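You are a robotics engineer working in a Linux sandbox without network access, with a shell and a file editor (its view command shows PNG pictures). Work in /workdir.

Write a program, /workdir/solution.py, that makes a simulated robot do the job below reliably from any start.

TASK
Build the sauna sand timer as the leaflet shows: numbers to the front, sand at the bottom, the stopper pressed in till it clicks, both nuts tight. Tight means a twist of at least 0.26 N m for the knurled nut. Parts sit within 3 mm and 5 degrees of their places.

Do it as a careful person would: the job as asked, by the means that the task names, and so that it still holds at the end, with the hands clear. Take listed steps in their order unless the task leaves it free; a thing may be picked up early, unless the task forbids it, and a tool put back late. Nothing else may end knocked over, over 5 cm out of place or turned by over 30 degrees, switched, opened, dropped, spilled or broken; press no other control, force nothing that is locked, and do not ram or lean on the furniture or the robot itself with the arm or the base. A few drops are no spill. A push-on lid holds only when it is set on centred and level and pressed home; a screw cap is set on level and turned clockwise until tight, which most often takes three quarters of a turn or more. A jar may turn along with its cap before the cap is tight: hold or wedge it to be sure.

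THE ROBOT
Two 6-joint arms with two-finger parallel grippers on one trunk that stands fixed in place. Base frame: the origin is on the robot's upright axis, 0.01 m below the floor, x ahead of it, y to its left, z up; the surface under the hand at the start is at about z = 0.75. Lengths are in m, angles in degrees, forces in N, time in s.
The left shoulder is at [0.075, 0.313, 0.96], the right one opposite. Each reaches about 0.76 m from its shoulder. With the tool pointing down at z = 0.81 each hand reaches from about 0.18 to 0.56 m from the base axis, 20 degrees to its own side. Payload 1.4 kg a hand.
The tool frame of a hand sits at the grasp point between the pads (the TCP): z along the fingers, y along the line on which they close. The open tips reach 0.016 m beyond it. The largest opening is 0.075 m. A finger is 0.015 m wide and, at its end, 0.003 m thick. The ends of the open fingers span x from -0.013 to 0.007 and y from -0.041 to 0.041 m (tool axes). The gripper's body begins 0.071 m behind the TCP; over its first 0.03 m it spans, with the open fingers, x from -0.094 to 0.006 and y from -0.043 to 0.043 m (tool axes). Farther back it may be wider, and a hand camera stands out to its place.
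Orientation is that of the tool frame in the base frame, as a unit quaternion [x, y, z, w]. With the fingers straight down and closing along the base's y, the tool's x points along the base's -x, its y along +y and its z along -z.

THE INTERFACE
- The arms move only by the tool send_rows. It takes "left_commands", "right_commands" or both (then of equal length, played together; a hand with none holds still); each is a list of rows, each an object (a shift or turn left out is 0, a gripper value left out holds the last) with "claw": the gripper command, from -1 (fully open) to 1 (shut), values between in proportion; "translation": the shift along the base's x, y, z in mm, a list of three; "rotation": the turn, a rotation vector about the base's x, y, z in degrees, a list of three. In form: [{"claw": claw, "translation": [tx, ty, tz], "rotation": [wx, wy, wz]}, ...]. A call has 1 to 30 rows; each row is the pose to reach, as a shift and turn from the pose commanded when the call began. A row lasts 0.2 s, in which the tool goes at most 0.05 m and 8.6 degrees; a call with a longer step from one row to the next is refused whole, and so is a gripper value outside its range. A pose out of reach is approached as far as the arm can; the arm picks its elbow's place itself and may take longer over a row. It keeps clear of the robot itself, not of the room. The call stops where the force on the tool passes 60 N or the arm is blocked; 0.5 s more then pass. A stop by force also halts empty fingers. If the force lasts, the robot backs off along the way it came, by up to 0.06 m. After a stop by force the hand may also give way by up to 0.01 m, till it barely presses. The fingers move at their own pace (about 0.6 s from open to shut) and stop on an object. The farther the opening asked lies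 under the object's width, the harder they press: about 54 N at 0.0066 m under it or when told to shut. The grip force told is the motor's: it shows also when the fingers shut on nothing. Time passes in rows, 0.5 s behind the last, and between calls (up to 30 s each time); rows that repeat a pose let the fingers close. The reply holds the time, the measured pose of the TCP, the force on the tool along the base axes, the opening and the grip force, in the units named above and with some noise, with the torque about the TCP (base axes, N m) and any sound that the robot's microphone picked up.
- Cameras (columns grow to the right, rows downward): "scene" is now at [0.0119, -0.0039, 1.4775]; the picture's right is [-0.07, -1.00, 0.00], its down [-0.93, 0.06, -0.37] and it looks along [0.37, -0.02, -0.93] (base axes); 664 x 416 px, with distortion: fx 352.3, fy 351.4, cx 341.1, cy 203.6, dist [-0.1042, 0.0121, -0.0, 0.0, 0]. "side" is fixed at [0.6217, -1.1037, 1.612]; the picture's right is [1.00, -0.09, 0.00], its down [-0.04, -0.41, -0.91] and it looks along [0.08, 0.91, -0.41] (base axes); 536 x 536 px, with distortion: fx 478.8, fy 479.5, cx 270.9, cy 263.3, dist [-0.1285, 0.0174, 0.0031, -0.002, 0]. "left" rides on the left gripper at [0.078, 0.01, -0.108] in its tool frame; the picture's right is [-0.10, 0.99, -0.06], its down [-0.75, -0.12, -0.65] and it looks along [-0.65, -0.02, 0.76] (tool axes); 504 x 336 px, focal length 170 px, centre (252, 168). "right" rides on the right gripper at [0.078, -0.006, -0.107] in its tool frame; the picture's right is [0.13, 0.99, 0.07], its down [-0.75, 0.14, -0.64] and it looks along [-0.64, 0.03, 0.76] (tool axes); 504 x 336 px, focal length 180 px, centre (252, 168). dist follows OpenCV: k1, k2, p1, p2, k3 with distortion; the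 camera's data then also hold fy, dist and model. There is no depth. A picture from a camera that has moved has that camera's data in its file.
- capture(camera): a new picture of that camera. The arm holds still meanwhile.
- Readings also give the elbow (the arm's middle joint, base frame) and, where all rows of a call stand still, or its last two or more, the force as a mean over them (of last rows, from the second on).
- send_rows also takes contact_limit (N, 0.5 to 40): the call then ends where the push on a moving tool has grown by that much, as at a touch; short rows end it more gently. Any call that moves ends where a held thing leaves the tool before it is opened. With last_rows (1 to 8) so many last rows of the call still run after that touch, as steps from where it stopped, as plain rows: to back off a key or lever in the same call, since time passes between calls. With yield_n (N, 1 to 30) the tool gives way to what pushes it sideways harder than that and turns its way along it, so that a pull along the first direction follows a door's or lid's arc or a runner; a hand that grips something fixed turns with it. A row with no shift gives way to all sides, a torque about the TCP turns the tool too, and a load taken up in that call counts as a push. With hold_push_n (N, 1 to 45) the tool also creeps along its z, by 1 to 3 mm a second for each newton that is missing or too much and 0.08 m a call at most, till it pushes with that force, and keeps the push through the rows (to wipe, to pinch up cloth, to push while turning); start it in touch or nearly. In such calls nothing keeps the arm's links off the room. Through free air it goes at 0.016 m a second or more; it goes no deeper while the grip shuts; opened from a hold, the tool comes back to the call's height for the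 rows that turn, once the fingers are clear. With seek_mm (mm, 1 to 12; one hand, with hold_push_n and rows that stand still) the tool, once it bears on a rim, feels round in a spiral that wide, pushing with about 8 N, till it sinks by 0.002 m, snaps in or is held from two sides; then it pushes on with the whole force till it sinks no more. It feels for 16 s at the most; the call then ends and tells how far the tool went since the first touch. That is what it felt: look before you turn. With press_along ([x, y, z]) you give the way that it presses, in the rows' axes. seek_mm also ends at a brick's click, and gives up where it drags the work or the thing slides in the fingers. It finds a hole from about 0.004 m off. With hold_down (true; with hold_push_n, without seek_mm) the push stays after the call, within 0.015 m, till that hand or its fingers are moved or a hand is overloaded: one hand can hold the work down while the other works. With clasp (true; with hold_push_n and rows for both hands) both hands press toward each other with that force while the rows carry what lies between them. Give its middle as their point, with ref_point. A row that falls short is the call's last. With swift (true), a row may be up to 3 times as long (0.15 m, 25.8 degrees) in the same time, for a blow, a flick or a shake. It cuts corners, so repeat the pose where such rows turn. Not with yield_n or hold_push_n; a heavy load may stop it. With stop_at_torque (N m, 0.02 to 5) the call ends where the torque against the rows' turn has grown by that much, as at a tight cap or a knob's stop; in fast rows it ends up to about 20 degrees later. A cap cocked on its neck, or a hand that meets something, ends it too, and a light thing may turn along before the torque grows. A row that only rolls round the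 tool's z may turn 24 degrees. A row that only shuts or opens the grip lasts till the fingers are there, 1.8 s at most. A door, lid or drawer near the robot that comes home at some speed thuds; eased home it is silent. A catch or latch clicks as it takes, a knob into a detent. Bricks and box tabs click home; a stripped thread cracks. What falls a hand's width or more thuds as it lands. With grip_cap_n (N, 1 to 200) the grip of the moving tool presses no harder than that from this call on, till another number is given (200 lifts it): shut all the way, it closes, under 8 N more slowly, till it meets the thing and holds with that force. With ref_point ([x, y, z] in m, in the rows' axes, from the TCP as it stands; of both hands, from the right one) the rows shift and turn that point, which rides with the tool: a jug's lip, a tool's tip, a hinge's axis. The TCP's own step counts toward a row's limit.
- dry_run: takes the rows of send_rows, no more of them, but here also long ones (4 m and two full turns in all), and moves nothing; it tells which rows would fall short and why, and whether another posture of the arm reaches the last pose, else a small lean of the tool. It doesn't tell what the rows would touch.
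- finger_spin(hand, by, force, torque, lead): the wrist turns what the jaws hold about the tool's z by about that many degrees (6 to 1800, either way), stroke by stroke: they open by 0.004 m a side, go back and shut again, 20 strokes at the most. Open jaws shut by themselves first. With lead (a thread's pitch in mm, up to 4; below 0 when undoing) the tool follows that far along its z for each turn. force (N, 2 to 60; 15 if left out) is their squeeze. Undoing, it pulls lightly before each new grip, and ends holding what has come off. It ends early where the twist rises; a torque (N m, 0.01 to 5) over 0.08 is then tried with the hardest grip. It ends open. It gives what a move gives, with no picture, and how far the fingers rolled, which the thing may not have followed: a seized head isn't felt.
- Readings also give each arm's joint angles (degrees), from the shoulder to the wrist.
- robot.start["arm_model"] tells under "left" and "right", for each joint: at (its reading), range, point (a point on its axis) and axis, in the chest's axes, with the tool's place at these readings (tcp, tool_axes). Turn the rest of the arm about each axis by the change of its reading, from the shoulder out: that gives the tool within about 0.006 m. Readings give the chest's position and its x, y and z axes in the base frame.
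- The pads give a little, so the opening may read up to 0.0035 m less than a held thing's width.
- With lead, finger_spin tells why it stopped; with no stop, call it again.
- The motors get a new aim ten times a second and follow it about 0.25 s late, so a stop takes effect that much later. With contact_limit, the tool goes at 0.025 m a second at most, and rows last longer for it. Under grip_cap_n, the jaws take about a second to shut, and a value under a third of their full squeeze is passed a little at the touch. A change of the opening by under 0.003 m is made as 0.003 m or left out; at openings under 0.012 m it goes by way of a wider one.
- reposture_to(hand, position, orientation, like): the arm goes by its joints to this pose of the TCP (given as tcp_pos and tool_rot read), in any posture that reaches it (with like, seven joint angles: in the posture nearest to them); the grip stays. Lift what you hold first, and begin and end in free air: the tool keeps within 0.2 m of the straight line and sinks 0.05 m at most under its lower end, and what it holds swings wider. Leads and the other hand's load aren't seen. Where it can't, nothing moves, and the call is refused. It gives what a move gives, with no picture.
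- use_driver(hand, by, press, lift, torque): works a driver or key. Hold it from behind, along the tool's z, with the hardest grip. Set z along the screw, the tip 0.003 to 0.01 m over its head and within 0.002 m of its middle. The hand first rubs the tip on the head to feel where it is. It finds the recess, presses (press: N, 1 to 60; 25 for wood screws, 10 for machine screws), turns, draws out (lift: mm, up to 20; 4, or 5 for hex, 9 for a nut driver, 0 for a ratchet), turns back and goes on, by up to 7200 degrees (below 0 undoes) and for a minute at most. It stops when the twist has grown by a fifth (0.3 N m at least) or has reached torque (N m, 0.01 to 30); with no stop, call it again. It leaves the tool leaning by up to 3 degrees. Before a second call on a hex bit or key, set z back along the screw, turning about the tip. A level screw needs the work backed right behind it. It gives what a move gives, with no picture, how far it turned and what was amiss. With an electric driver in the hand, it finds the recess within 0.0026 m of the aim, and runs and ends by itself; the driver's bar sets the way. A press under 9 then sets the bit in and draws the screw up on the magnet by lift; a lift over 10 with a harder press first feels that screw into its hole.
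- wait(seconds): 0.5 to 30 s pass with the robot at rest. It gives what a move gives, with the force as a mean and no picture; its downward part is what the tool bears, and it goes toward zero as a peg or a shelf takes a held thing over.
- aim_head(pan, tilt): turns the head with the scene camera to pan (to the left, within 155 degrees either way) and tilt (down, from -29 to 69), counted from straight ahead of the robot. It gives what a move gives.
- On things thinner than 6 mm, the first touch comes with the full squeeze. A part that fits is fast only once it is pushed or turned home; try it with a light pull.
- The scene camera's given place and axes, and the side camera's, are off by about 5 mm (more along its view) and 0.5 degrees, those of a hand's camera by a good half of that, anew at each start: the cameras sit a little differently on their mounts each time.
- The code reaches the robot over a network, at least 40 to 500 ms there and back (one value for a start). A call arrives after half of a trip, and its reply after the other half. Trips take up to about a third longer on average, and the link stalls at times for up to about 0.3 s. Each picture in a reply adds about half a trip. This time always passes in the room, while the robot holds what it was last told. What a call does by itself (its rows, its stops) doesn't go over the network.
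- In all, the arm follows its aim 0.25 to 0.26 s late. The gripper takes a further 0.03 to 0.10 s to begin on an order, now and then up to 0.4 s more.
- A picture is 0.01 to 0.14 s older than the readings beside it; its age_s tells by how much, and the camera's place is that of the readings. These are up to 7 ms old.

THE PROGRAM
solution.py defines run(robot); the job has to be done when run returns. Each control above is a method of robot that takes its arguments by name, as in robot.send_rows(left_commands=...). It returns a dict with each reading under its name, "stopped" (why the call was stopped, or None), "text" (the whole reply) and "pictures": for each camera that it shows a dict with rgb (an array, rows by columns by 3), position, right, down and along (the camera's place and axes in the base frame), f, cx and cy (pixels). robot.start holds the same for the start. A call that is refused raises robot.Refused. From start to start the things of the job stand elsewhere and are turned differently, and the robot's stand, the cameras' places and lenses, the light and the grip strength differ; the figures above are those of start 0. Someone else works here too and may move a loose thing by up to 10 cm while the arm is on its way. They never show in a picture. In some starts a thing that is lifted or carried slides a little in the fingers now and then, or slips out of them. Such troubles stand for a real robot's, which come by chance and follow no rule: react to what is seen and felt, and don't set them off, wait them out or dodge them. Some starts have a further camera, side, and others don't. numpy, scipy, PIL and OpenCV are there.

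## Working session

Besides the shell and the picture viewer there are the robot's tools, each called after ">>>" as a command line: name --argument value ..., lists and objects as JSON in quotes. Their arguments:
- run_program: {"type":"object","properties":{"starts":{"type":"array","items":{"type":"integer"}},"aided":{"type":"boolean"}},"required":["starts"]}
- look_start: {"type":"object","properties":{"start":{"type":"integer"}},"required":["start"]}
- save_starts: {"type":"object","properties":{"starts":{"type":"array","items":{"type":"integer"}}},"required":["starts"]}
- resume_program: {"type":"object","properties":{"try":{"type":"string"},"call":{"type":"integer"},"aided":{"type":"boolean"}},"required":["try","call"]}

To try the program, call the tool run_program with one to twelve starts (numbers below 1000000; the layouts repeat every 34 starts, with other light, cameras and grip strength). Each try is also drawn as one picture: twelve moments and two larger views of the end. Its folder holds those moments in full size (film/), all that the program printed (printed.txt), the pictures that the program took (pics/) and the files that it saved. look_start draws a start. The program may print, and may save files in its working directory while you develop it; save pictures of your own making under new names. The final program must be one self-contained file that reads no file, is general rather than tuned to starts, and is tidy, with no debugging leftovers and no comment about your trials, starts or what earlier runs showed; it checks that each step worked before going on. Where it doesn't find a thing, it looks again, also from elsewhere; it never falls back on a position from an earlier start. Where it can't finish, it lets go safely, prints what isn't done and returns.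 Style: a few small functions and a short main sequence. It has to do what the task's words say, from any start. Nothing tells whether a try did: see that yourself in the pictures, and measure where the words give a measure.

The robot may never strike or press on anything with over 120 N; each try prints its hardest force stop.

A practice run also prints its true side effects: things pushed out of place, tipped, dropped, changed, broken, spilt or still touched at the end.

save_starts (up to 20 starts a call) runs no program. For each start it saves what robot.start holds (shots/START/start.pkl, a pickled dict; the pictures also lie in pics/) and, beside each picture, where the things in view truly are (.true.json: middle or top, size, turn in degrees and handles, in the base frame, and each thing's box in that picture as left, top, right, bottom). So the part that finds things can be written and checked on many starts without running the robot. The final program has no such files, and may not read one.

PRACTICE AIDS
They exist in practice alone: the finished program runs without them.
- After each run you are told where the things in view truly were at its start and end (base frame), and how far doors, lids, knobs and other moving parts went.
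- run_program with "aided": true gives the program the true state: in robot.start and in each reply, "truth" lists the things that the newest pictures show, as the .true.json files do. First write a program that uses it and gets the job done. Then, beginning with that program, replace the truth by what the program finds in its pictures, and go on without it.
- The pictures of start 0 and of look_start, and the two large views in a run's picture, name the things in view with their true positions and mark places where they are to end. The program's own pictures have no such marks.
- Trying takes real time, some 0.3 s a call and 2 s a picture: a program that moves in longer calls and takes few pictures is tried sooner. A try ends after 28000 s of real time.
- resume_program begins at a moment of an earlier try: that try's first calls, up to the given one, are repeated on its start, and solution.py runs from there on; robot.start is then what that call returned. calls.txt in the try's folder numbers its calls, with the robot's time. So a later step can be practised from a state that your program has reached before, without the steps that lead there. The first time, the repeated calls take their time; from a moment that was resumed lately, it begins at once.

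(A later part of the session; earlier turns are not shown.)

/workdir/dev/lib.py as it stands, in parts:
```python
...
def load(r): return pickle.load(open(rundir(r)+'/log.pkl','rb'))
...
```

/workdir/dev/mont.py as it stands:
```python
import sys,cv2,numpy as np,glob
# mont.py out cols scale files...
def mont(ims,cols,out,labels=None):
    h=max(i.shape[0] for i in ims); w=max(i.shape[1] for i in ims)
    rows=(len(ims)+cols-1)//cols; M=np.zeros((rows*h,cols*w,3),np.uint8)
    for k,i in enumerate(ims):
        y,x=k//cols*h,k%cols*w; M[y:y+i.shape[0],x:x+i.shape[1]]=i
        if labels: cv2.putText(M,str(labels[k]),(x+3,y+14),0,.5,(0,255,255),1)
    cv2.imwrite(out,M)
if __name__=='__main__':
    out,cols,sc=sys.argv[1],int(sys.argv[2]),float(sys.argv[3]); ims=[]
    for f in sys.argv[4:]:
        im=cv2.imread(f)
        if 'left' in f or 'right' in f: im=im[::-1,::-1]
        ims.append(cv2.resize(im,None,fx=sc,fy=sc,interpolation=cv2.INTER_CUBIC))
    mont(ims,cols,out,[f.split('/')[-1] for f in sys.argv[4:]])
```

```bash
cd /workdir && ls dev runs && cat dev/m1.py dev/dbg.py dev/build.py dev/brief.sh dev/ed.py dev/lib.py dev/show.py
```

```text
dev:
a5.py
a5b.py
brief.sh
build.py
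cal.py
cal2.py
dbg.py
ed.py
err.py
fing.py
fing2.py
gaps.py
geom.py
jerr.py
jerr2.py
kin.py
kp.py
lib.py
m1.py
m2.py
m3.py
m4.py
mont.py
par.json
pnp.py
reach.py
rect.py
sfm.py
show.py
t_bar.py
t_board.py
t_conf.py
t_face.py
t_find.py
t_plan.py
u.py
x1.py
x2.py
x3.py
x4.py
x5.py
xlib.py
zoom.py

runs:
003_start34
004_start34
005_start34
006_start34
007_start26
007_start29
008_start26
008_start29
009_start26
010_start26
011_start24
011_start29
012_start28
012_start29
013_start28
013_start29
014_start28
015_start28
015_start29
016_start28
016_start29
017_start28
017_start29
018_start28
018_start29
019_start28
019_start29
020_start29
021_start28
022_start28
023_start28
024_start28
025_start28
026_start28
027_start28
028_start28
def run(robot):
    rig = Rig(robot)
    if 'board' not in rig.model.values: survey(rig)
    if not hasattr(rig, 'done'): rig.done = set()
    for name in PARTS:
        if name in rig.done: continue
        if rig.model.parents[name] != 'base': mount(rig, name)
        if name == 'stopper': press_stopper(rig)
        if kind(name) == 'nut': tighten(rig, name)
        rig.done.add(name)
    for hand in HANDS: rig.park(hand)
    rig.look('scene')

# ---- practice harness
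import pickle, time, traceback, base64, zlib, os
np.set_printoptions(precision=2, suppress=True, linewidth=200)
_LOG = []; _TXT = open('log.txt', 'w')
def say(*a): print(f'[{_Spy.calls}]', *[round(float(x), 2) if isinstance(x, (float, np.floating)) else '(' + ' '.join(f'{v:.1f}' for v in x.ravel()) + ')' if isinstance(x, np.ndarray) else x for x in a], file=_TXT, flush=True)
class _Spy:
    calls = 0
    def __init__(s, robot): s.r = robot; s.start = robot.start; s.Refused = robot.Refused
    def __getattr__(s, n):
        def f(**kw):
            o = getattr(s.r, n)(**kw); _Spy.calls += 1
            _LOG.append(('call', _Spy.calls, n, kw, dict(o)))
            if n != 'capture':
                extra = [l for l in o['text'].split('\n') if not l.startswith(('clock', 'left_', 'right_', 'chest', 'head pan', 'left joints', 'right joints', 'truth'))]
                if extra: say('TEXT', extra)
            return o
        return f
_RIG = [None]
def snap(tag):
    rig = _RIG[0]; d = {k: v for k, v in vars(rig).items() if k not in ('robot', 'model', 'reply')}
    _LOG.append(('snap', _Spy.calls, tag, copy.deepcopy(vars(rig.model)), copy.deepcopy(d)))
_send = Rig.send
def _s(self, *a, **k):
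    snap('send'); return _send(self, *a, **k)
Rig.send = _s
_pic = Rig.picture
def _p(self, *a, **k):
    snap('pic'); return _pic(self, *a, **k)
Rig.picture = _p
_init = Rig.__init__
def _i(self, robot):
    _init(self, robot); _RIG[0] = self
    if _STATE:
        _Spy.calls, m, d = pickle.loads(zlib.decompress(base64.b64decode(_STATE))); vars(self.model).update(m); vars(self).update(d); self.take_in(robot.start)
Rig.__init__ = _i
def _trace(name):
    g = globals()[name]
    def f(*a, **k):
        args = [x for x in a if isinstance(x, str)]; t = time.process_time(); snap(name + ' ' + ' '.join(args)); say('>', name, *args)
        try: r = g(*a, **k)
        except Trouble as e: say('!', name, *args, e); raise
        if isinstance(r, (bool, np.bool_)): say('<', name, *args, r)
        return r
    globals()[name] = f
for _n in _TRACE:
    if _n in globals(): _trace(_n)
_run = run
def run(robot):
    _LOG.append(('call', 0, 'start', {}, dict(robot.start)))
    try: _run(_Spy(robot))
    except Exception: say(traceback.format_exc()); print(traceback.format_exc()[-200:])
    finally:
        snap('end'); say('cpu', round(time.process_time())); pickle.dump(_LOG, open('log.pkl', 'wb'))
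# build.py [final] | [extra.py] [resume RUN CALL]
import sys,glob,pickle,zlib,base64,re
a=sys.argv[1:]; s=''.join(open(f).read() for f in sorted(glob.glob('/workdir/src/*.py')))
if 'final' in a:
    s=re.sub(r'^ *say\(.*\n','',s,flags=re.M).rstrip()+'\n'
else:
    for f in a:
        if f.endswith('.py'): s+='\n'+open(f).read()
    st=''
    if 'resume' in a:
        run,c=a[a.index('resume')+1:][:2]; L=pickle.load(open(f'/workdir/runs/{run}/log.pkl','rb'))
        e=[x for x in L if x[0]=='snap' and x[1]==int(c) and x[2] not in('send','pic')] or [x for x in L if x[0]=='snap' and x[1]==int(c)]
        st=base64.b64encode(zlib.compress(pickle.dumps((e[-1][1],e[-1][3],e[-1][4])))).decode(); print('state',e[-1][2])
    s+=f'\n_STATE={st!r}\n_TRACE="survey mount take insert press_stopper tighten search_for read_scale confirm set_down locate".split()\n'+open('/workdir/dev/dbg.py').read()
open('/workdir/solution.py','w').write(s); compile(s,'s','exec')
for s in "$@"; do d=$(ls -d /workdir/runs/*_start$s | tail -1); echo == $d; grep -v -e locate -e confirm -e sight -e settle -e 'lower' -e ' off ' -e '> watch' -e '> take' -e held -e '^ ' -e calibrate -e '> insert' -e width -e '^$' $d/log.txt | cut -c1-170 ; done
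def sub(f,a,b):
    f='/workdir/src/'+[x for x in __import__('os').listdir('/workdir/src') if f in x][0] if '/' not in f else f
    s=open(f).read(); assert s.count(a)==1,(f,s.count(a),a); open(f,'w').write(s.replace(a,b))
import sys; sys.path.insert(0,'/workdir/dev')
from u import *
import time
say=print
for _f in sorted(glob.glob('/workdir/src/*.py')): exec(compile(open(_f).read(),_f,'exec'))
def tpose(o,h): return pose(o[h+'_tcp_pos'],Rotation.from_quat(o[h+'_tool_rot']).as_matrix())
def draw(m,p,names,s=3,box=None):
    im=cv2.resize((255*(p.rgb[...,::-1]/255)**.7).astype(np.uint8),None,fx=s,fy=s,interpolation=cv2.INTER_CUBIC)
    for o in m.outlines([p],names):
        for u in o.uv: cv2.circle(im,tuple((((u+.5)*s-.5)*16).astype(int)),8,(255,0,255),-1,cv2.LINE_AA,4)
    if box is not None:
        c=p.project(carry(inverse(m.camera_frame(p)[0]),box[0]))*s; im=cv2.getRectSubPix(im,box[1],tuple(np.round(c)+.5))
    return im if p.camera=='scene' else im[::-1,::-1].copy()

def rundir(r): return sorted(glob.glob(f'/workdir/runs/{r}'))[-1] if '_' in r else sorted(glob.glob(f'/workdir/runs/*_start{r}'))[-1]
def load(r): return pickle.load(open(rundir(r)+'/log.pkl','rb'))
def model_of(e):
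    m=Model(); vars(m).update(copy.deepcopy(e[3])); return m
def views(L):
    "call number, picture, and the model as it was when the arm next moved"
    for i,e in enumerate(L):
        if e[0]=='call' and e[2]=='capture':
            s=next(x for x in L[i:] if x[0]=='snap' and x[2] in('send','end'))
            yield e[1],(lambda e=e:Picture(e[3]['camera'],e[4]['pictures'][e[3]['camera']])),s,e[4].get('truth')
def true_err(m,TT):
    out={}
    for n in KIT:
        c=[T for t,T in TT.items() if kind(t)==kind(n)]
        if n in m.values and c and n not in('board','base'):
            E=m.where(n,'base'); out[n]=min(((E[:3,3]-(inverse(TT['base'])@T)[:3,3])*1000 for T in c),key=np.linalg.norm)
    return out
# show.py RUN first last [thing[:z_mm] zoom] [raw]  -> pics/b.png
from lib import *
a=[x for x in sys.argv[1:] if x not in('raw','both')]; L=load(a[0]); ims=[];lab=[]
for c,pic,s,tr in views(L):
    if int(a[1])<=c<=int(a[2]):
        m=model_of(s); p=pic()
        for names in ([['mat'],m.things()] if 'both' in sys.argv else [['mat']] if 'raw' in sys.argv else [m.things()]):
            if len(a)>3:
                n,*z=a[3].split(':'); at=np.array([float(x) for x in (['0','0']+z)[-3:]])*MM if z else KIT[n].middle
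                ims.append(draw(m,p,names,float(a[4]),(carry(m.where(n),at*m.size),(360,360))))
            else: ims.append(cv2.resize(draw(m,p,names,1.4),(705,470)))
            lab.append(f'{c} {p.camera}')
mont(ims,4 if len(a)>3 else 2,'/workdir/pics/b.png',lab)
```

View /workdir/start0/pics/000_scene.png

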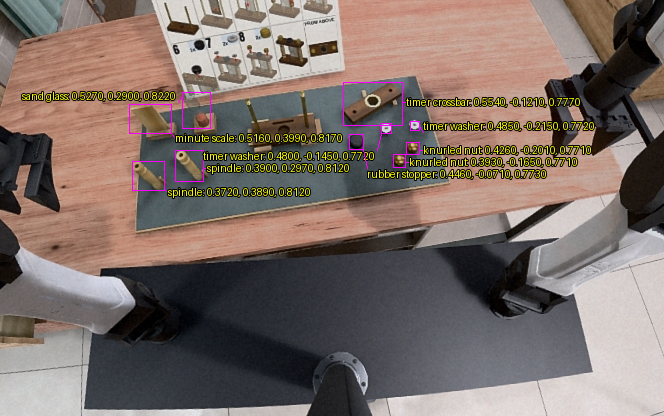

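```bash
cd /workdir && python dev/build.py dev/m1.py
```

```text
(no output)
```

>>> run_program --starts '[28,1]' --aided true

```text
start 28: the program ran to its end; ended at 427 s after 190 calls; force stops 0; side effects: timer glass is still touched; picture: runs/030_start28/film.png
truly, at the start (base frame, m): minute scale middle [0.522, 0.269, 0.808], turned -91.0 degrees; sand glass middle [0.517, 0.164, 0.813], turned -154.0 degrees; spindle middle [0.4, 0.273, 0.804], turned -122.0 degrees; spindle middle [0.384, 0.189, 0.804], turned -145.0 degrees; timer crossbar middle [0.499, -0.237, 0.77], turned 105.0 degrees; timer washer middle [0.414, -0.243, 0.766], turned -67.0 degrees; timer washer middle [0.41, -0.308, 0.766], turned 87.0 degrees; rubber stopper middle [0.353, -0.109, 0.767], turned 134.0 degrees; knurled nut middle [0.34, -0.256, 0.764], turned -21.0 degrees; knurled nut middle [0.306, -0.313, 0.764], turned -179.0 degrees; timer base middle [0.455, -0.015, 0.826], turned -93.0 degrees; sand timer kit board middle [0.423, -0.014, 0.764], turned -93.0 degrees
truly, at the end (base frame, m): minute scale middle [0.469, -0.016, 0.814], turned 87.0 degrees; sand glass middle [0.485, 0.173, 1.034], turned -153.0 degrees; spindle middle [0.4, 0.273, 0.804], turned -122.0 degrees; spindle middle [0.384, 0.189, 0.804], turned -145.0 degrees; timer crossbar middle [0.499, -0.237, 0.77], turned 105.0 degrees; timer washer middle [0.414, -0.243, 0.766], turned -67.0 degrees; timer washer middle [0.41, -0.308, 0.766], turned 87.0 degrees; rubber stopper middle [0.353, -0.109, 0.767], turned 134.0 degrees; knurled nut middle [0.34, -0.256, 0.764], turned -21.0 degrees; knurled nut middle [0.306, -0.313, 0.764], turned -179.0 degrees; timer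 base middle [0.455, -0.015, 0.826], turned -93.0 degrees; sand timer kit board middle [0.423, -0.014, 0.764], turned -93.0 degrees; timer leaflet middle [0.758, 0.007, 0.877], turned -95.0 degrees
Trying again: the left hand has no clear way.
Trying again: the left hand has no clear way.
Trying again: the left hand has no clear way.
Trying again: the left hand has no clear way.
Trying again: the left hand has no clear way.
Trying again: the left hand has no clear way.
Trying again: the left hand has no clear way.
Trying again: the left hand has no clear way.
Trying again: the left hand has no clear way.
Trying again: the left hand has no clear way.
, in f
    try: r = g(*a, **k)
             ~^^^^^^^^^
  File "solution.py", line 1697, in mount
    raise Trouble(f"the {name} could not be put in")
<run_path>.Trouble: the glass could not be put in

start 1: the program ran to its end; ended at 420 s after 185 calls; force stops 0; side effects: none; picture: runs/030_start1/film.png
truly, at the start (base frame, m): minute scale middle [0.584, 0.251, 0.796], turned 95.0 degrees; sand glass middle [0.593, 0.144, 0.801], turned -163.0 degrees; spindle middle [0.456, 0.214, 0.791], turned 103.0 degrees; spindle middle [0.471, 0.124, 0.791], turned -25.0 degrees; timer crossbar middle [0.635, -0.281, 0.757], turned -85.0 degrees; timer washer middle [0.542, -0.286, 0.752], turned -71.0 degrees; timer washer middle [0.548, -0.353, 0.752], turned 90.0 degrees; rubber stopper middle [0.485, -0.227, 0.753], turned -138.0 degrees; knurled nut middle [0.458, -0.275, 0.751], turned 154.0 degrees; knurled nut middle [0.459, -0.386, 0.751], turned 35.0 degrees
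truly, at the end (base frame, m): minute scale middle [0.401, -0.038, 0.744], turned -24.0 degrees; sand glass middle [0.593, 0.144, 0.801], turned -163.0 degrees; spindle middle [0.456, 0.214, 0.791], turned 103.0 degrees; spindle middle [0.471, 0.124, 0.791], turned -25.0 degrees; timer crossbar middle [0.635, -0.281, 0.757], turned -85.0 degrees; timer washer middle [0.542, -0.286, 0.752], turned -71.0 degrees; timer washer middle [0.548, -0.353, 0.752], turned 90.0 degrees; rubber stopper middle [0.485, -0.227, 0.753], turned -138.0 degrees; knurled nut middle [0.458, -0.275, 0.751], turned 154.0 degrees; knurled nut middle [0.459, -0.386, 0.751], turned 35.0 degrees; sand timer kit board middle [0.521, -0.05, 0.751], turned -85.0 degrees; timer base middle [0.553, -0.047, 0.814], turned -85.0 degrees
Trying again: the scale did not stay standing.
Trying again: the scale is no longer there.
Trying again: the scale is no longer there.
Trying again: the scale is no longer there.
Trying again: the scale is no longer there.
Trying again: the scale is no longer there.
Trying again: the scale is no longer there.
Trying again: the scale is no longer there.
Trying again: the scale is no longer there.
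Trying again: the scale is no longer there.
, in f
    try: r = g(*a, **k)
             ~^^^^^^^^^
  File "solution.py", line 1697, in mount
    raise Trouble(f"the {name} could not be put in")
<run_path>.Trouble: the scale could not be put in
```

```bash
cd /workdir && sh dev/brief.sh 28 | head -40; sh dev/brief.sh 1 | head -50
```

```text
== /workdir/runs/030_start28
[0] > survey
[16] > mount scale
[20] > read_scale
[23] marks 1.0 0.11
[23] grip scale left 0.27 0.0 47.66 66.0
[41] spin 0.0
[41] > set_down scale
[41] spot (-0.0 -90.0 0.0) 90.0
[43] view 0.0
[87] > read_scale
[91] marks -1.0 0.12
[91] grip scale right 0.79 0.79 47.76 18.0
[117] spin 0.91
[119] view 3.68
[160] placed True (0.3 20.2 7.7) (-0.1 -5.3) base (-0.2 31.8 0.0)
[160] > mount glass
[166] grip glass left 0.94 0.94 24.75 50.0
[184] spin 0.93
[184] ! insert glass the left hand has no clear way
[185] spin 0.93
[185] ! insert glass the left hand has no clear way
[186] spin 0.93
[186] ! insert glass the left hand has no clear way
[187] spin 0.93
[187] ! insert glass the left hand has no clear way
[188] spin 0.93
[188] ! insert glass the left hand has no clear way
[189] spin 0.93
[189] ! insert glass the left hand has no clear way
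[190] spin 0.93
[190] ! insert glass the left hand has no clear way
[190] spin 0.93
[190] ! insert glass the left hand has no clear way
[190] spin 0.93
[190] ! insert glass the left hand has no clear way
[190] spin 0.93
[190] ! insert glass the left hand has no clear way
[190] ! mount glass the glass could not be put in
[190] Traceback (most recent call last):
== /workdir/runs/030_start1
[0] > survey
[16] > mount scale
[20] > read_scale
[23] marks 1.0 0.01
[23] grip scale left 0.29 0.0 48.32 50.0
[41] spin 0.0
[41] > set_down scale
[41] spot (-70.0 -90.0 0.0) 60.0
[43] view 3.69
[75] ! set_down scale the scale did not stay standing
[81] missing scale 0.1
[81] > search_for scale
[84] SHIFTED scale (-4.4 0.5 0.3) (1.3 -0.5 0.4)
[84] > read_scale
[87] ! read_scale the scale is no longer there
[93] > search_for scale
[96] SHIFTED scale (-5.2 -3.9 0.0) (-0.0 -0.0 1.0)
[96] > read_scale
[99] ! read_scale the scale is no longer there
[105] missing scale 0.18
[105] > search_for scale
[108] SHIFTED scale (-4.0 1.5 0.4) (1.6 -0.6 0.6)
[108] > read_scale
[111] ! read_scale the scale is no longer there
[117] > search_for scale
[120] > read_scale
[123] ! read_scale the scale is no longer there
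[129] > search_for scale
[132] SHIFTED scale (-2.5 -5.3 -0.0) (0.1 -0.0 1.0)
[132] > read_scale
[135] ! read_scale the scale is no longer there
[141] > search_for scale
[144] SHIFTED scale (-3.2 -0.7 -0.0) (-0.2 0.1 0.8)
[144] > read_scale
[147] ! read_scale the scale is no longer there
[153] > search_for scale
[156] > read_scale
[159] ! read_scale the scale is no longer there
[165] > search_for scale
[168] > read_scale
[171] ! read_scale the scale is no longer there
[177] > search_for scale
[180] > read_scale
[183] ! read_scale the scale is no longer there
[185] ! mount scale the scale could not be put in
[185] Traceback (most recent call last):
<run_path>.Trouble: the scale could not be put in
[185] cpu 62
```

```bash
cd /workdir && export OMP_NUM_THREADS=1 OPENBLAS_NUM_THREADS=1 && sed -n '/spot/,/did not stay/p' runs/030_start1/log.txt | cut -c1-150; cd dev; python show.py 1 40 75 scale 2.2
```

```text
[41] spot (-70.0 -90.0 0.0) 60.0
[43] view 3.69
[45] > confirm scale
[45] sight scale 0.76 0.76 68.99 68.71
[45] < confirm scale True
[45]    settle -1.08 -3.27 -21.71 (2.2 -0.7 -0.6) 1.24
[46]    settle -3.46 2.72 -17.09 (2.2 0.0 0.2) 8.45
[47]    settle -2.8 1.8 -8.34 (0.8 0.4 0.4) 9.39
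[48]    settle -0.53 0.42 -0.98 (0.2 0.4 0.4) 7.37
[50] > confirm scale
[50] sight scale 0.77 0.76 69.67 68.83
[50] < confirm scale True
[50] held (50.5 -1.4 75.6) (0.6 0.5 11.5) (-0.2 -0.4 -0.6)
[50]    settle -0.57 -0.56 -7.46 (0.2 0.4 0.6) 7.36
[51]    settle -0.42 -0.51 -4.3 (0.1 0.4 0.6) 8.47
[52]    settle 1.13 -0.5 0.09 (0.1 0.2 0.6) 6.75
[53]    settle -0.68 -0.29 -6.8 (0.0 0.1 -0.0) 8.56
[54]    settle -0.33 0.05 -1.47 (0.0 0.1 -0.0) 7.26
[55]    settle -0.54 0.05 -1.26 (0.0 0.1 -0.0) 8.17
[56]    settle 1.74 0.08 1.64 (-0.1 -0.1 -0.1) 6.34
[57]    settle -0.74 0.44 -6.16 (0.1 0.2 -0.0) 7.47
[58]    settle 0.01 0.38 -1.88 (0.1 0.2 -0.1) 7.06
[59]    settle -0.41 0.47 -1.07 (0.1 0.2 -0.1) 7.56
[60]    settle -0.78 0.48 -0.33 (0.2 0.3 -0.1) 7.96
[62] > confirm scale
[62] sight scale 0.78 0.76 70.71 68.77
[62] < confirm scale True
[62] held (50.6 -1.4 75.6) (0.7 -0.1 4.7) (-0.2 -0.3 0.0)
[62]    settle -0.71 0.0 -4.15 (0.2 0.3 -0.0) 7.96
[63]    settle 1.31 -0.02 0.13 (0.1 0.0 -0.0) 6.33
[64]    settle -1.56 -0.27 -6.15 (0.1 0.3 0.0) 7.46
[65]    settle 0.82 -0.67 -1.42 (-0.1 0.2 0.0) 6.45
[66]    settle 0.41 -0.67 -1.27 (-0.0 0.3 0.0) 7.26
[67]    settle 0.28 -0.67 -0.66 (-0.0 0.3 0.0) 7.47
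[68]    settle 0.35 -0.66 -0.65 (-0.0 0.3 0.0) 7.27
[69]    settle 0.49 -0.39 0.42 (-0.0 0.2 -0.1) 6.08
[71] > confirm scale
[71] sight scale 0.75 0.74 68.09 67.39
[71] < confirm scale True
[71] held (50.6 -1.4 75.7) (-0.6 0.1 0.1) (-0.1 -0.1 0.2)
[71]    settle 0.62 -0.01 0.35 (0.1 0.1 -0.2) 6.18
[75] > confirm scale
[75] sight scale 0.09 0.27 8.27 23.11
[75] < confirm scale False
[75] ! set_down scale the scale did not stay standing
```

View /workdir/pics/b.png

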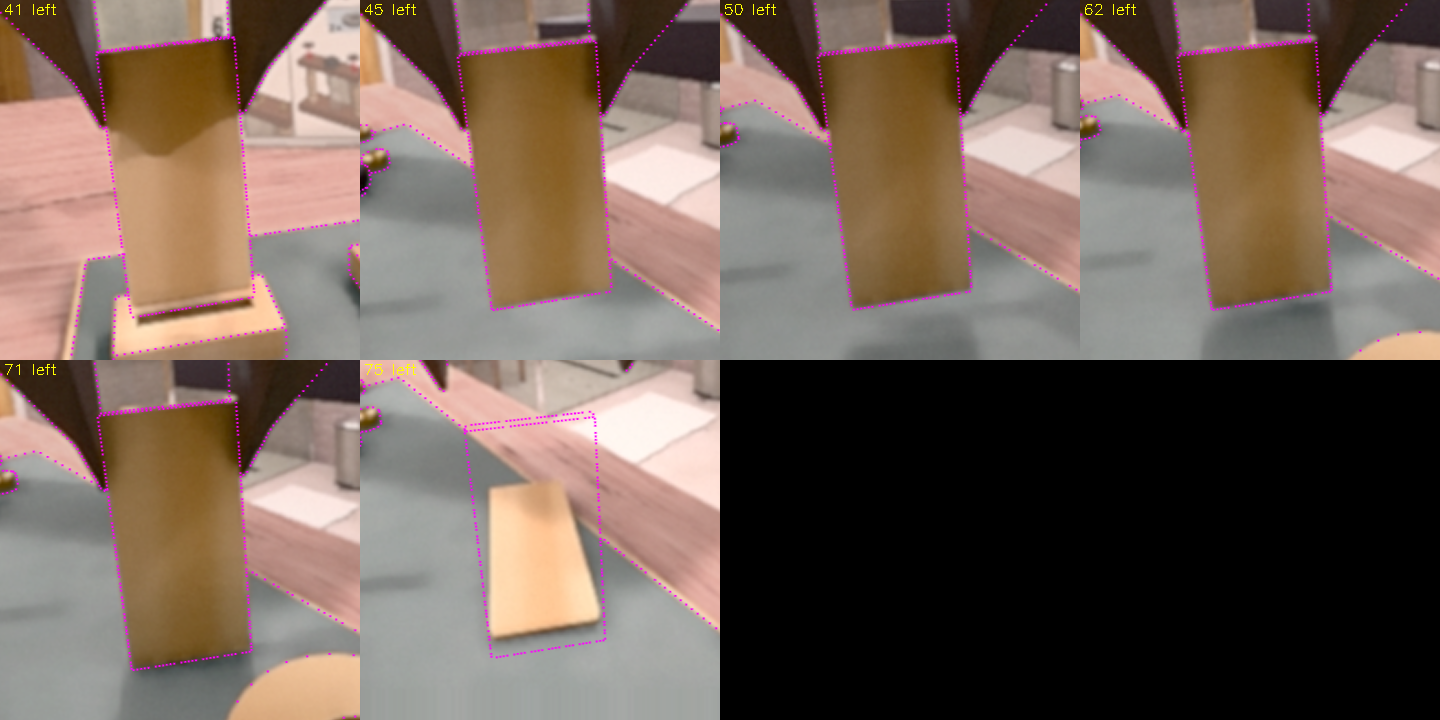

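```bash
cd /workdir/dev && export OMP_NUM_THREADS=1 OPENBLAS_NUM_THREADS=1 && cat u.py | head -60; cat > t1.py <<'E'
from lib import *
L=load('1')
for e in L:
    if e[0]=='call' and 38<=e[1]<=76:
        t=[x for x in e[4].get('truth') or [] if 'scale' in x['name']]
        print(e[1],e[2],e[3].get('camera',''),t[0] if t and e[2]=='capture' else '',e[4]['left_gripper_width'],e[4]['left_ft_force'],e[4]['left_tcp_pos'])
E
python t1.py | cut -c1-330
```

```text
import json,pickle,glob,os,numpy as np,cv2,sys
sys.path.insert(0,'/workdir/dev')
from mont import mont
np.set_printoptions(precision=4,suppress=True,linewidth=170)
def truth(i):
    T={}
    for f in glob.glob(f'/workdir/shots/{i}/pics/*.true.json'):
        for t in json.load(open(f))['things']: T[(t['name'],tuple(t['centre']))]=t
    return [T[k] for k in sorted(T)]
def start(i): return pickle.load(open(f'/workdir/shots/{i}/start.pkl','rb'))
def proj(c,P):
    R=np.array([c['right'],c['down'],c['along']]); q=(np.asarray(P)-c['position'])@R.T
    x,y=q[...,0]/q[...,2],q[...,1]/q[...,2]
    if c.get('dist') is not None:
        k1,k2,p1,p2,k3=c['dist']; r=x*x+y*y; g=1+k1*r+k2*r*r+k3*r**3
        x,y=x*g+2*p1*x*y+p2*(r+2*x*x),y*g+p1*(r+2*y*y)+2*p2*x*y
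    return np.stack([c['f']*x+c['cx'],c.get('fy',c['f'])*y+c['cy']],-1)
def crop(f,x,y,w,h,s):
    im=cv2.imread(f) if isinstance(f,str) else f
    if isinstance(f,str) and ('left' in f or 'right' in f): im=im[::-1,::-1]
    M=np.array([[s,0,-s*x],[0,s,-s*y]],float)
    return cv2.warpAffine(np.ascontiguousarray(im),M,(int(w*s),int(h*s)),flags=cv2.INTER_CUBIC)
NM={'minute scale':'scale','sand glass':'glass','timer crossbar':'crossbar','rubber stopper':'stopper','timer base':'base','sand timer kit board':'board','spindle':'spindle #','timer washer':'washer #','knurled nut':'nut #','timer leaflet':'leaflet'}
def _P(p,a):
    T=np.eye(4); T[:3,3]=p; c,s=np.cos(a),np.sin(a); T[:2,:2]=[[c,-s],[s,c]]; return T
def layout(i,things=None):
    "true poses (foot frames) and k; board/base inferred where the truth lacks them"
    TT={};cnt={}
    for t in things or truth(i):
        n=NM.get(t['name'],'other'); cnt[n]=cnt.get(n,0)+1; TT[n.replace('#',str(cnt[n]))]=_P([*t['centre'][:2],t['foot_top_z'][0]],np.radians(t['yaw']))
        if n=='crossbar': k=t['size'][0]/.15
    if 'base' not in TT:
        g=TT['glass'][:2,3]; w=(TT['washer 1']+TT['washer 2'])[:2,3]/2; a=np.arctan2(*(w-g)[::-1])-np.arctan2(-90.5,465)
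        B=_P([*g,TT['nut 1'][2,3]],a)@_P([.19*k,-.0905*k,0],0); TT['board']=B; TT['base']=B@_P([0,.0333*k,0],0)
    else: TT['board']=TT['base']@_P([0,-.0333*k,0],0)
    return TT,k
38 send_rows   0.0487 [-0.5, -0.2, 0.6] [0.5793, 0.2544, 0.8303]
39 send_rows   0.0487 [-1.4, -0.6, -0.5] [0.5755, 0.2548, 0.8575]
40 wait   0.0487 [-0.5, -0.3, -1.4] [0.5755, 0.2547, 0.8576]Traceback (most recent call last):
  File "/workdir/dev/t1.py", line 6, in <module>
    print(e[1],e[2],e[3].get('camera',''),t[0] if t and e[2]=='capture' else '',e[4]['left_gripper_width'],e[4]['left_ft_force'],e[4]['left_tcp_pos'])
                                                                                ~~~~^^^^^^^^^^^^^^^^^^^^^^
KeyError: 'left_gripper_width'
```

```bash
cd /workdir/dev && export OMP_NUM_THREADS=1 OPENBLAS_NUM_THREADS=1 && cat > t1.py <<'E'
from lib import *
L=load('1')
for e in L:
    if e[0]=='call' and (60<=e[1]<=76 or e[1] in (41,45,50)):
        t=[x for x in e[4].get('truth') or [] if 'scale' in x['name']]
        print(e[1],e[2],e[3].get('camera',''),t[0] if t and e[2]=='capture' else '',e[4].get('left_gripper_width'),e[4].get('left_ft_force'),e[4].get('left_tcp_pos'), e[4].get('left_tool_rot'), e[3] if e[1] in (72,) else '')
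E
python t1.py | cut -c1-330; grep -n TEXT ../runs/030_start1/log.txt | head
```

```text
41 capture left {'name': 'minute scale', 'centre': [0.579, 0.253, 0.823], 'size': [0.049, 0.005, 0.104], 'yaw': 95.0, 'tilt': 1, 'foot_top_z': [0.77, 0.875]} None None None None 
45 capture left {'name': 'minute scale', 'centre': [0.427, 0.017, 0.826], 'size': [0.049, 0.005, 0.104], 'yaw': -24.0, 'tilt': 1, 'foot_top_z': [0.774, 0.879]} None None None None 
50 capture left {'name': 'minute scale', 'centre': [0.424, 0.014, 0.806], 'size': [0.049, 0.005, 0.104], 'yaw': -25.0, 'tilt': 1, 'foot_top_z': [0.754, 0.858]} None None None None 
60 send_rows   0.0487 [-0.2, -0.4, 1.4] [0.4258, 0.0194, 0.8376] [0.79, 0.519, -0.276, 0.175] 
61 wait   0.0487 [-0.2, -0.2, 1.2] [0.4258, 0.0194, 0.8376] [0.79, 0.519, -0.276, 0.175] 
62 capture left {'name': 'minute scale', 'centre': [0.424, 0.013, 0.799], 'size': [0.049, 0.005, 0.104], 'yaw': -24.0, 'tilt': 1, 'foot_top_z': [0.747, 0.851]} None None None None 
63 send_rows   0.0487 [0.3, 0.1, -0.1] [0.4246, 0.0203, 0.8334] [0.79, 0.519, -0.277, 0.173] 
64 send_rows   0.0487 [-0.1, 0.8, 0.3] [0.4266, 0.019, 0.8396] [0.791, 0.518, -0.275, 0.174] 
65 send_rows   0.0487 [0.6, 0.2, 0.4] [0.4248, 0.0202, 0.8349] [0.791, 0.519, -0.275, 0.172] 
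66 send_rows   0.0487 [0.2, 0.0, -0.3] [0.4249, 0.02, 0.8348] [0.791, 0.519, -0.275, 0.173] 
67 send_rows   0.0487 [-0.7, 1.9, -0.3] [0.4251, 0.02, 0.8342] [0.791, 0.519, -0.275, 0.173] 
68 send_rows   0.0487 [-0.5, 0.9, -0.2] [0.425, 0.02, 0.8342] [0.791, 0.519, -0.275, 0.173] 
69 send_rows   0.0487 [-1.2, 0.3, 0.2] [0.4248, 0.0197, 0.8332] [0.79, 0.52, -0.276, 0.173] 
70 wait   0.0487 [0.2, 0.2, 0.4] [0.4248, 0.0197, 0.8333] [0.79, 0.52, -0.276, 0.173] 
71 capture left {'name': 'minute scale', 'centre': [0.423, 0.013, 0.795], 'size': [0.049, 0.005, 0.104], 'yaw': -24.0, 'tilt': 1, 'foot_top_z': [0.742, 0.847]} None None None None 
72 send_rows   0.0645 [-0.4, -0.2, -0.1] [0.425, 0.0198, 0.8321] [0.791, 0.518, -0.276, 0.174] {'left_commands': [{'translation': [0.0, 0.0, 0.0], 'rotation': [0.0, 0.0, 0.0], 'claw': np.float64(-0.7253333333333336)}]}
73 send_rows   0.0645 [0.7, 0.1, -0.3] [0.423, 0.0221, 0.8779] [0.788, 0.523, -0.28, 0.165] 
74 wait   0.0645 [0.3, 0.0, -0.1] [0.423, 0.0222, 0.878] [0.788, 0.522, -0.281, 0.164] 
75 capture left {'name': 'minute scale', 'centre': [0.401, -0.038, 0.744], 'size': [0.049, 0.005, 0.104], 'yaw': -24.0, 'tilt': 90, 'foot_top_z': [0.742, 0.747]} None None None None 
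76 send_rows   0.0725 [0.0, -0.3, -0.8] [0.4234, 0.0222, 0.8786] [0.788, 0.522, -0.28, 0.165] 
```

View /workdir/runs/030_start1/film.png

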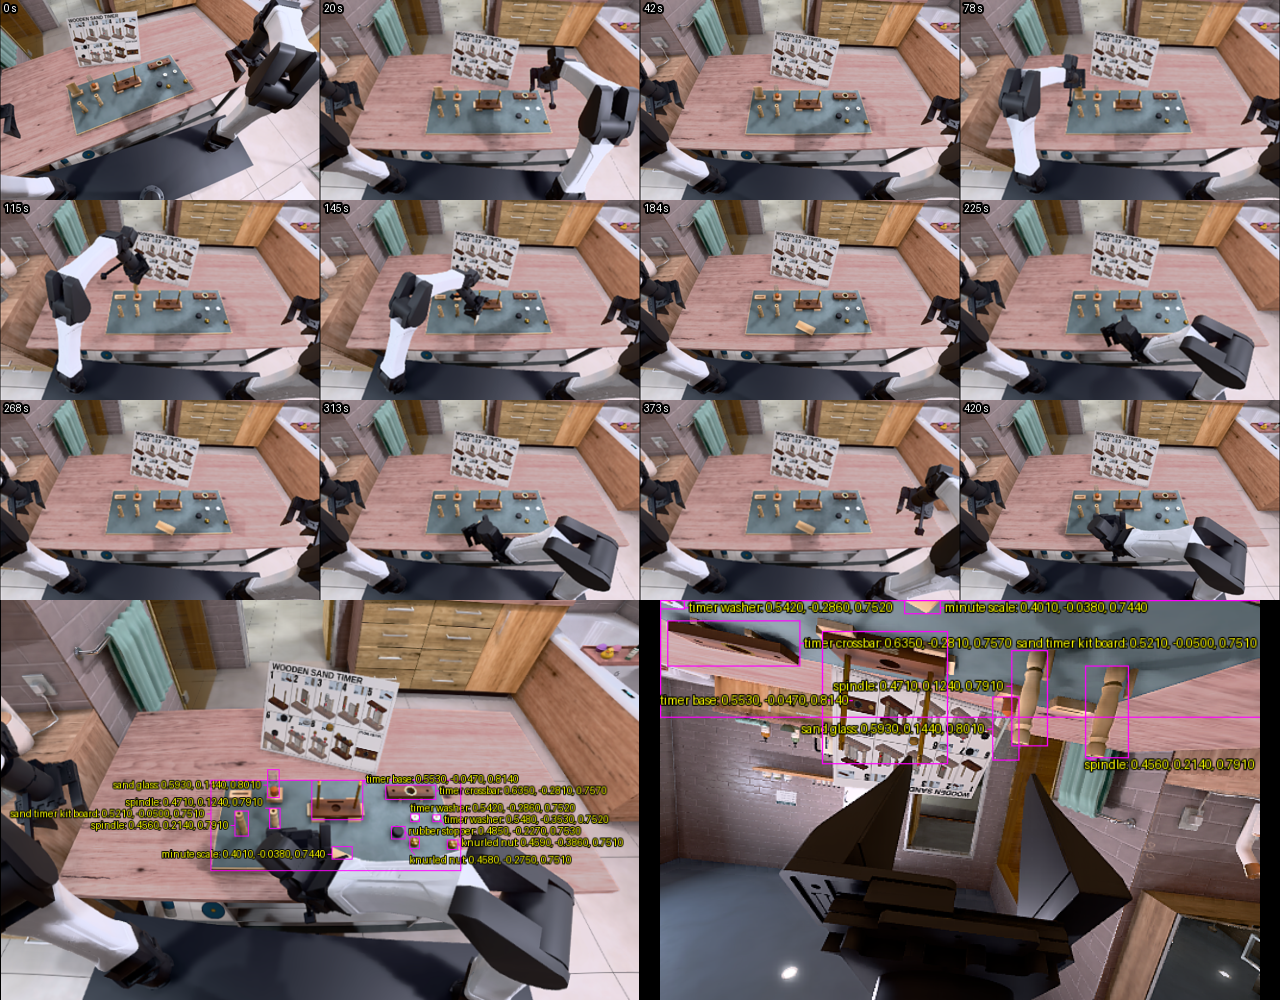

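```bash
cd /workdir/dev && export OMP_NUM_THREADS=1 OPENBLAS_NUM_THREADS=1 && sed -n '/^\[117\]/,/mount glass/p' ../runs/030_start28/log.txt | grep -v confirm | cut -c1-150; cat > tr.py <<'E'
# tr.py RUN first last thing hand
from lib import *
r,a,b,n,h=sys.argv[1:6]
for e in load(r):
    if e[0]=='call' and int(a)<=e[1]<=int(b):
        t=[x for x in e[4].get('truth') or [] if n in x['name']]
        if e[2]=='capture': print(e[1],e[3]['camera'],*[(x['centre'],x['yaw'],x['tilt'],x['foot_top_z']) for x in t])
        elif h!='-': print(e[1],e[2],*[e[4][h+k] for k in ('_gripper_width','_ft_force','_tcp_pos')])
E
python tr.py 28 140 190 scale right
```

```text
[117] sight scale 0.65 0.64 78.67 77.57
[117] spin 0.91
[117] > insert scale
[119] view 3.68
[124] sight scale 0.73 0.75 107.65 109.28
[124]    settle 16.44 17.21 -24.7 (0.5 1.1 -0.6) 5.89
[125]    settle 1.08 0.69 -5.93 (0.2 0.3 0.2) 6.28
[126]    settle 0.88 0.47 -2.24 (0.2 0.2 0.2) 6.26
[127]    settle 1.51 0.5 0.96 (0.4 0.1 0.2) 4.46
[130] sight scale 0.74 0.74 128.86 128.46
[130] held (80.2 2.0 34.5) (0.4 -2.2 8.3) (-0.6 -0.3 -0.1)
[130]    settle 2.73 1.87 -3.35 (0.6 0.3 0.1) 4.46
[131]    settle -2.28 0.12 -7.33 (-0.2 0.2 0.2) 6.54
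[132]    settle -0.75 0.1 -1.8 (-0.1 0.1 0.3) 5.31
[133]    settle -0.17 0.15 -0.84 (-0.1 0.1 0.2) 5.62
[136] sight scale 0.72 0.72 123.45 122.97
[136] held (80.0 1.8 34.7) (-0.0 -0.0 5.5) (-0.0 -0.2 -0.2)
[136]    settle 0.02 0.04 -2.51 (0.0 0.2 0.2) 5.61
[137]    settle -0.26 0.02 -1.61 (0.0 0.2 0.2) 6.4
[138]    settle 0.47 -0.03 0.16 (-0.0 0.2 0.2) 5.71
[141] sight scale 0.71 0.71 121.5 121.44
[141] held (80.5 1.6 34.5) (0.7 -0.7 2.3) (-0.1 -0.2 -0.2)
[141]    settle 1.07 0.19 0.74 (0.1 0.2 0.2) 5.62
[142]    settle 0.03 -0.15 -5.64 (-0.3 0.1 -0.0) 6.06
[143]    settle -0.35 -0.18 -2.07 (-0.3 0.1 -0.0) 5.86
[144]    settle -0.29 -0.08 -0.42 (-0.3 0.1 -0.0) 5.55
[147] sight scale 0.66 0.56 113.12 87.93
[147] held (80.3 1.4 34.6) (-0.4 0.2 3.5) (0.2 -0.1 0.1)
[147]    settle -0.39 0.08 -0.53 (-0.2 0.1 -0.1) 5.55
[147]    lower (-0.2 -0.4 -8.0) 5.55 (-0.4 -0.1 0.9)
[148]    lower (-1.0 -0.8 -4.2) 4.77 (-1.0 -0.6 0.0)
[149]    lower (-0.8 -0.6 -3.9) 6.98 (0.3 0.6 0.5)
[150]    lower (-0.8 -0.4 -0.6) 6.05 (-0.4 0.2 0.3)
[153] sight scale 0.64 0.63 90.69 91.34
[153]    lower (-0.7 -0.0 -7.4) 6.07 (0.4 0.6 0.4)
[154]    lower (-0.9 -0.2 -2.9) 5.97 (-0.5 -0.1 0.6)
[155]    lower (-0.6 0.3 -0.8) 5.78 (-0.5 0.4 0.3)
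[160] sight scale 0.71 0.75 90.99 93.17
[160] placed True (0.3 20.2 7.7) (-0.1 -5.3) base (-0.2 31.8 0.0)
[160] > mount glass
140 right ([0.473, -0.016, 0.828], 87.0, 0, [0.777, 0.879])
141 left ([0.473, -0.016, 0.828], 87.0, 0, [0.777, 0.879])
142 send_rows 0.0473 [-0.3, -0.2, 0.5] [0.4665, -0.0138, 0.8742]
143 send_rows 0.0473 [-0.5, 1.1, 1.9] [0.4665, -0.0133, 0.8706]
144 send_rows 0.0473 [-0.2, 0.1, 0.7] [0.4667, -0.0134, 0.8689]
145 wait 0.0473 [-0.4, -0.1, 0.9] [0.4667, -0.0134, 0.8689]
146 right ([0.474, -0.016, 0.829], 87.0, 0, [0.778, 0.88])
147 left ([0.474, -0.016, 0.829], 87.0, 0, [0.778, 0.88])
148 send_rows 0.0473 [-1.0, -0.6, 0.0] [0.4674, -0.0132, 0.8651]
149 send_rows 0.0473 [0.3, 0.6, 0.5] [0.4669, -0.0134, 0.8647]
150 send_rows 0.0473 [-0.4, 0.2, 0.3] [0.4668, -0.0132, 0.8614]
151 wait 0.0473 [0.4, 0.6, 0.4] [0.4668, -0.0132, 0.8614]
152 right ([0.474, -0.016, 0.821], 87.0, 0, [0.771, 0.872])
153 left ([0.474, -0.016, 0.821], 87.0, 0, [0.771, 0.872])
154 send_rows 0.0473 [-0.5, -0.1, 0.6] [0.467, -0.013, 0.8568]
155 send_rows 0.0473 [-0.5, 0.4, 0.3] [0.4668, -0.0136, 0.8546]
156 send_rows 0.0633 [0.5, 0.3, 0.3] [0.4667, -0.0134, 0.8546]
157 send_rows 0.0633 [1.3, -0.4, -1.2] [0.4646, -0.0161, 0.9037]
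158 wait 0.0633 [0.1, -0.2, -1.2] [0.4646, -0.0161, 0.9035]
159 right ([0.469, -0.016, 0.814], 87.0, 6, [0.763, 0.865])
160 left ([0.469, -0.016, 0.814], 87.0, 6, [0.763, 0.865])
161 send_rows 0.0633 [0.3, -0.9, -0.7] [0.4646, -0.0161, 0.9035]
162 send_rows 0.0633 [0.9, -0.9, -0.6] [0.4646, -0.0161, 0.9035]
163 send_rows 0.0633 [-0.7, 0.5, -1.0] [0.4099, -0.4755, 0.9607]
164 send_rows 0.0633 [0.4, 0.4, -0.2] [0.29, -0.5344, 0.9941]
165 wait 0.0633 [0.2, 0.0, -1.5] [0.29, -0.5344, 0.9941]
166 scene ([0.469, -0.016, 0.814], 87.0, 6, [0.763, 0.865])
167 send_rows 0.0633 [1.1, -0.3, -1.4] [0.29, -0.5344, 0.9942]
168 send_rows 0.0633 [-0.6, 0.1, -0.1] [0.29, -0.5344, 0.9942]
169 wait 0.0633 [0.1, 1.0, -1.1] [0.29, -0.5344, 0.9942]
170 left ([0.469, -0.016, 0.814], 87.0, 6, [0.763, 0.865])
171 send_rows 0.0633 [0.3, 0.6, -1.3] [0.29, -0.5344, 0.9942]
172 send_rows 0.0633 [-0.4, -0.1, -0.3] [0.29, -0.5344, 0.9942]
173 send_rows 0.0633 [0.0, -0.7, -1.3] [0.29, -0.5344, 0.9942]
174 send_rows 0.0633 [0.6, -0.6, -1.1] [0.29, -0.5344, 0.9942]
175 send_rows 0.0633 [0.2, 0.3, -1.0] [0.29, -0.5344, 0.9942]
176 wait 0.0633 [-0.2, 0.9, -1.3] [0.29, -0.5344, 0.9942]
177 left ([0.469, -0.016, 0.814], 87.0, 6, [0.763, 0.865])
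178 send_rows 0.0633 [-0.3, 0.9, 0.1] [0.29, -0.5344, 0.9942]
179 send_rows 0.0633 [0.2, 0.0, -0.7] [0.29, -0.5344, 0.9942]
180 send_rows 0.0633 [-0.3, -0.5, -1.4] [0.29, -0.5344, 0.9942]
181 send_rows 0.0633 [0.3, 0.6, -0.6] [0.2901, -0.5344, 0.9942]
182 send_rows 0.0633 [0.9, 0.4, -1.1] [0.29, -0.5344, 0.9942]
183 wait 0.0633 [0.8, 0.3, -0.3] [0.29, -0.5344, 0.9942]
184 left ([0.469, -0.016, 0.814], 87.0, 6, [0.763, 0.865])
185 send_rows 0.0633 [0.0, 1.3, -1.3] [0.29, -0.5344, 0.9942]
186 send_rows 0.0633 [-0.2, 0.0, -0.9] [0.2901, -0.5344, 0.9942]
187 send_rows 0.0633 [-0.6, 0.2, -0.4] [0.2901, -0.5344, 0.9942]
188 send_rows 0.0633 [0.4, -0.3, -1.2] [0.2901, -0.5344, 0.9942]
189 send_rows 0.0633 [0.4, 0.1, -1.0] [0.2901, -0.5344, 0.9942]
190 send_rows 0.0633 [1.0, 0.5, -0.8] [0.2901, -0.5344, 0.9942]
```

```bash
cd /workdir/dev && export OMP_NUM_THREADS=1 OPENBLAS_NUM_THREADS=1 && python show.py 28 122 160 scale:3 3.5 raw; cat m3.py
```

```text
def run(robot):
    rig = Rig(robot); model = rig.model; hand, name = 'right', 'nut 2'
    spin = turn(2, heading(inverse(place_of(model, name)) @ model.where(name))); rim = rim_height(model, name)
    def level(height): return lifted(place_of(model, name), height)
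    def state():
        E = inverse(place_of(model, name)) @ model.where(name) @ inverse(spin)
        return E[:3, 3] / MM, turn_between(np.eye(4), E) / DEG, rig.force(hand), rig.lag(hand) / MM
    for off, twist in ((4.5, 30), (3.2, 30), (2.2, 0), (2.2, 30), (1.4, 0), (1.4, 30), (0, 0), (0, 30)):
        O = pose((0, off * MM, 0))
        rig.settle(hand, model.values[name], level(rim + 0.006) @ O @ spin, 1 * MM)
        rig.look(*HANDS)
        rig.settle(hand, model.values[name], level(rim + 0.003) @ O @ spin, 0.6 * MM)
        lower(rig, hand, name, level(0) @ O @ spin, 3 * MM)
        rig.look(*HANDS)
        say('at', off, twist, *state())
        if twist:
            A = rig.command(hand); C = pose(model.where(name)[:3, 3])
            rig.follow(hand, [C @ turn(2, -a * DEG) @ inverse(C) @ A for a in range(5, twist + 1, 5)]); say('turned', *state())
        rig.nudge(hand, PINCH, 0.022 * UP); say('pulled', *state())
        if state()[0][2] < 13: break
```

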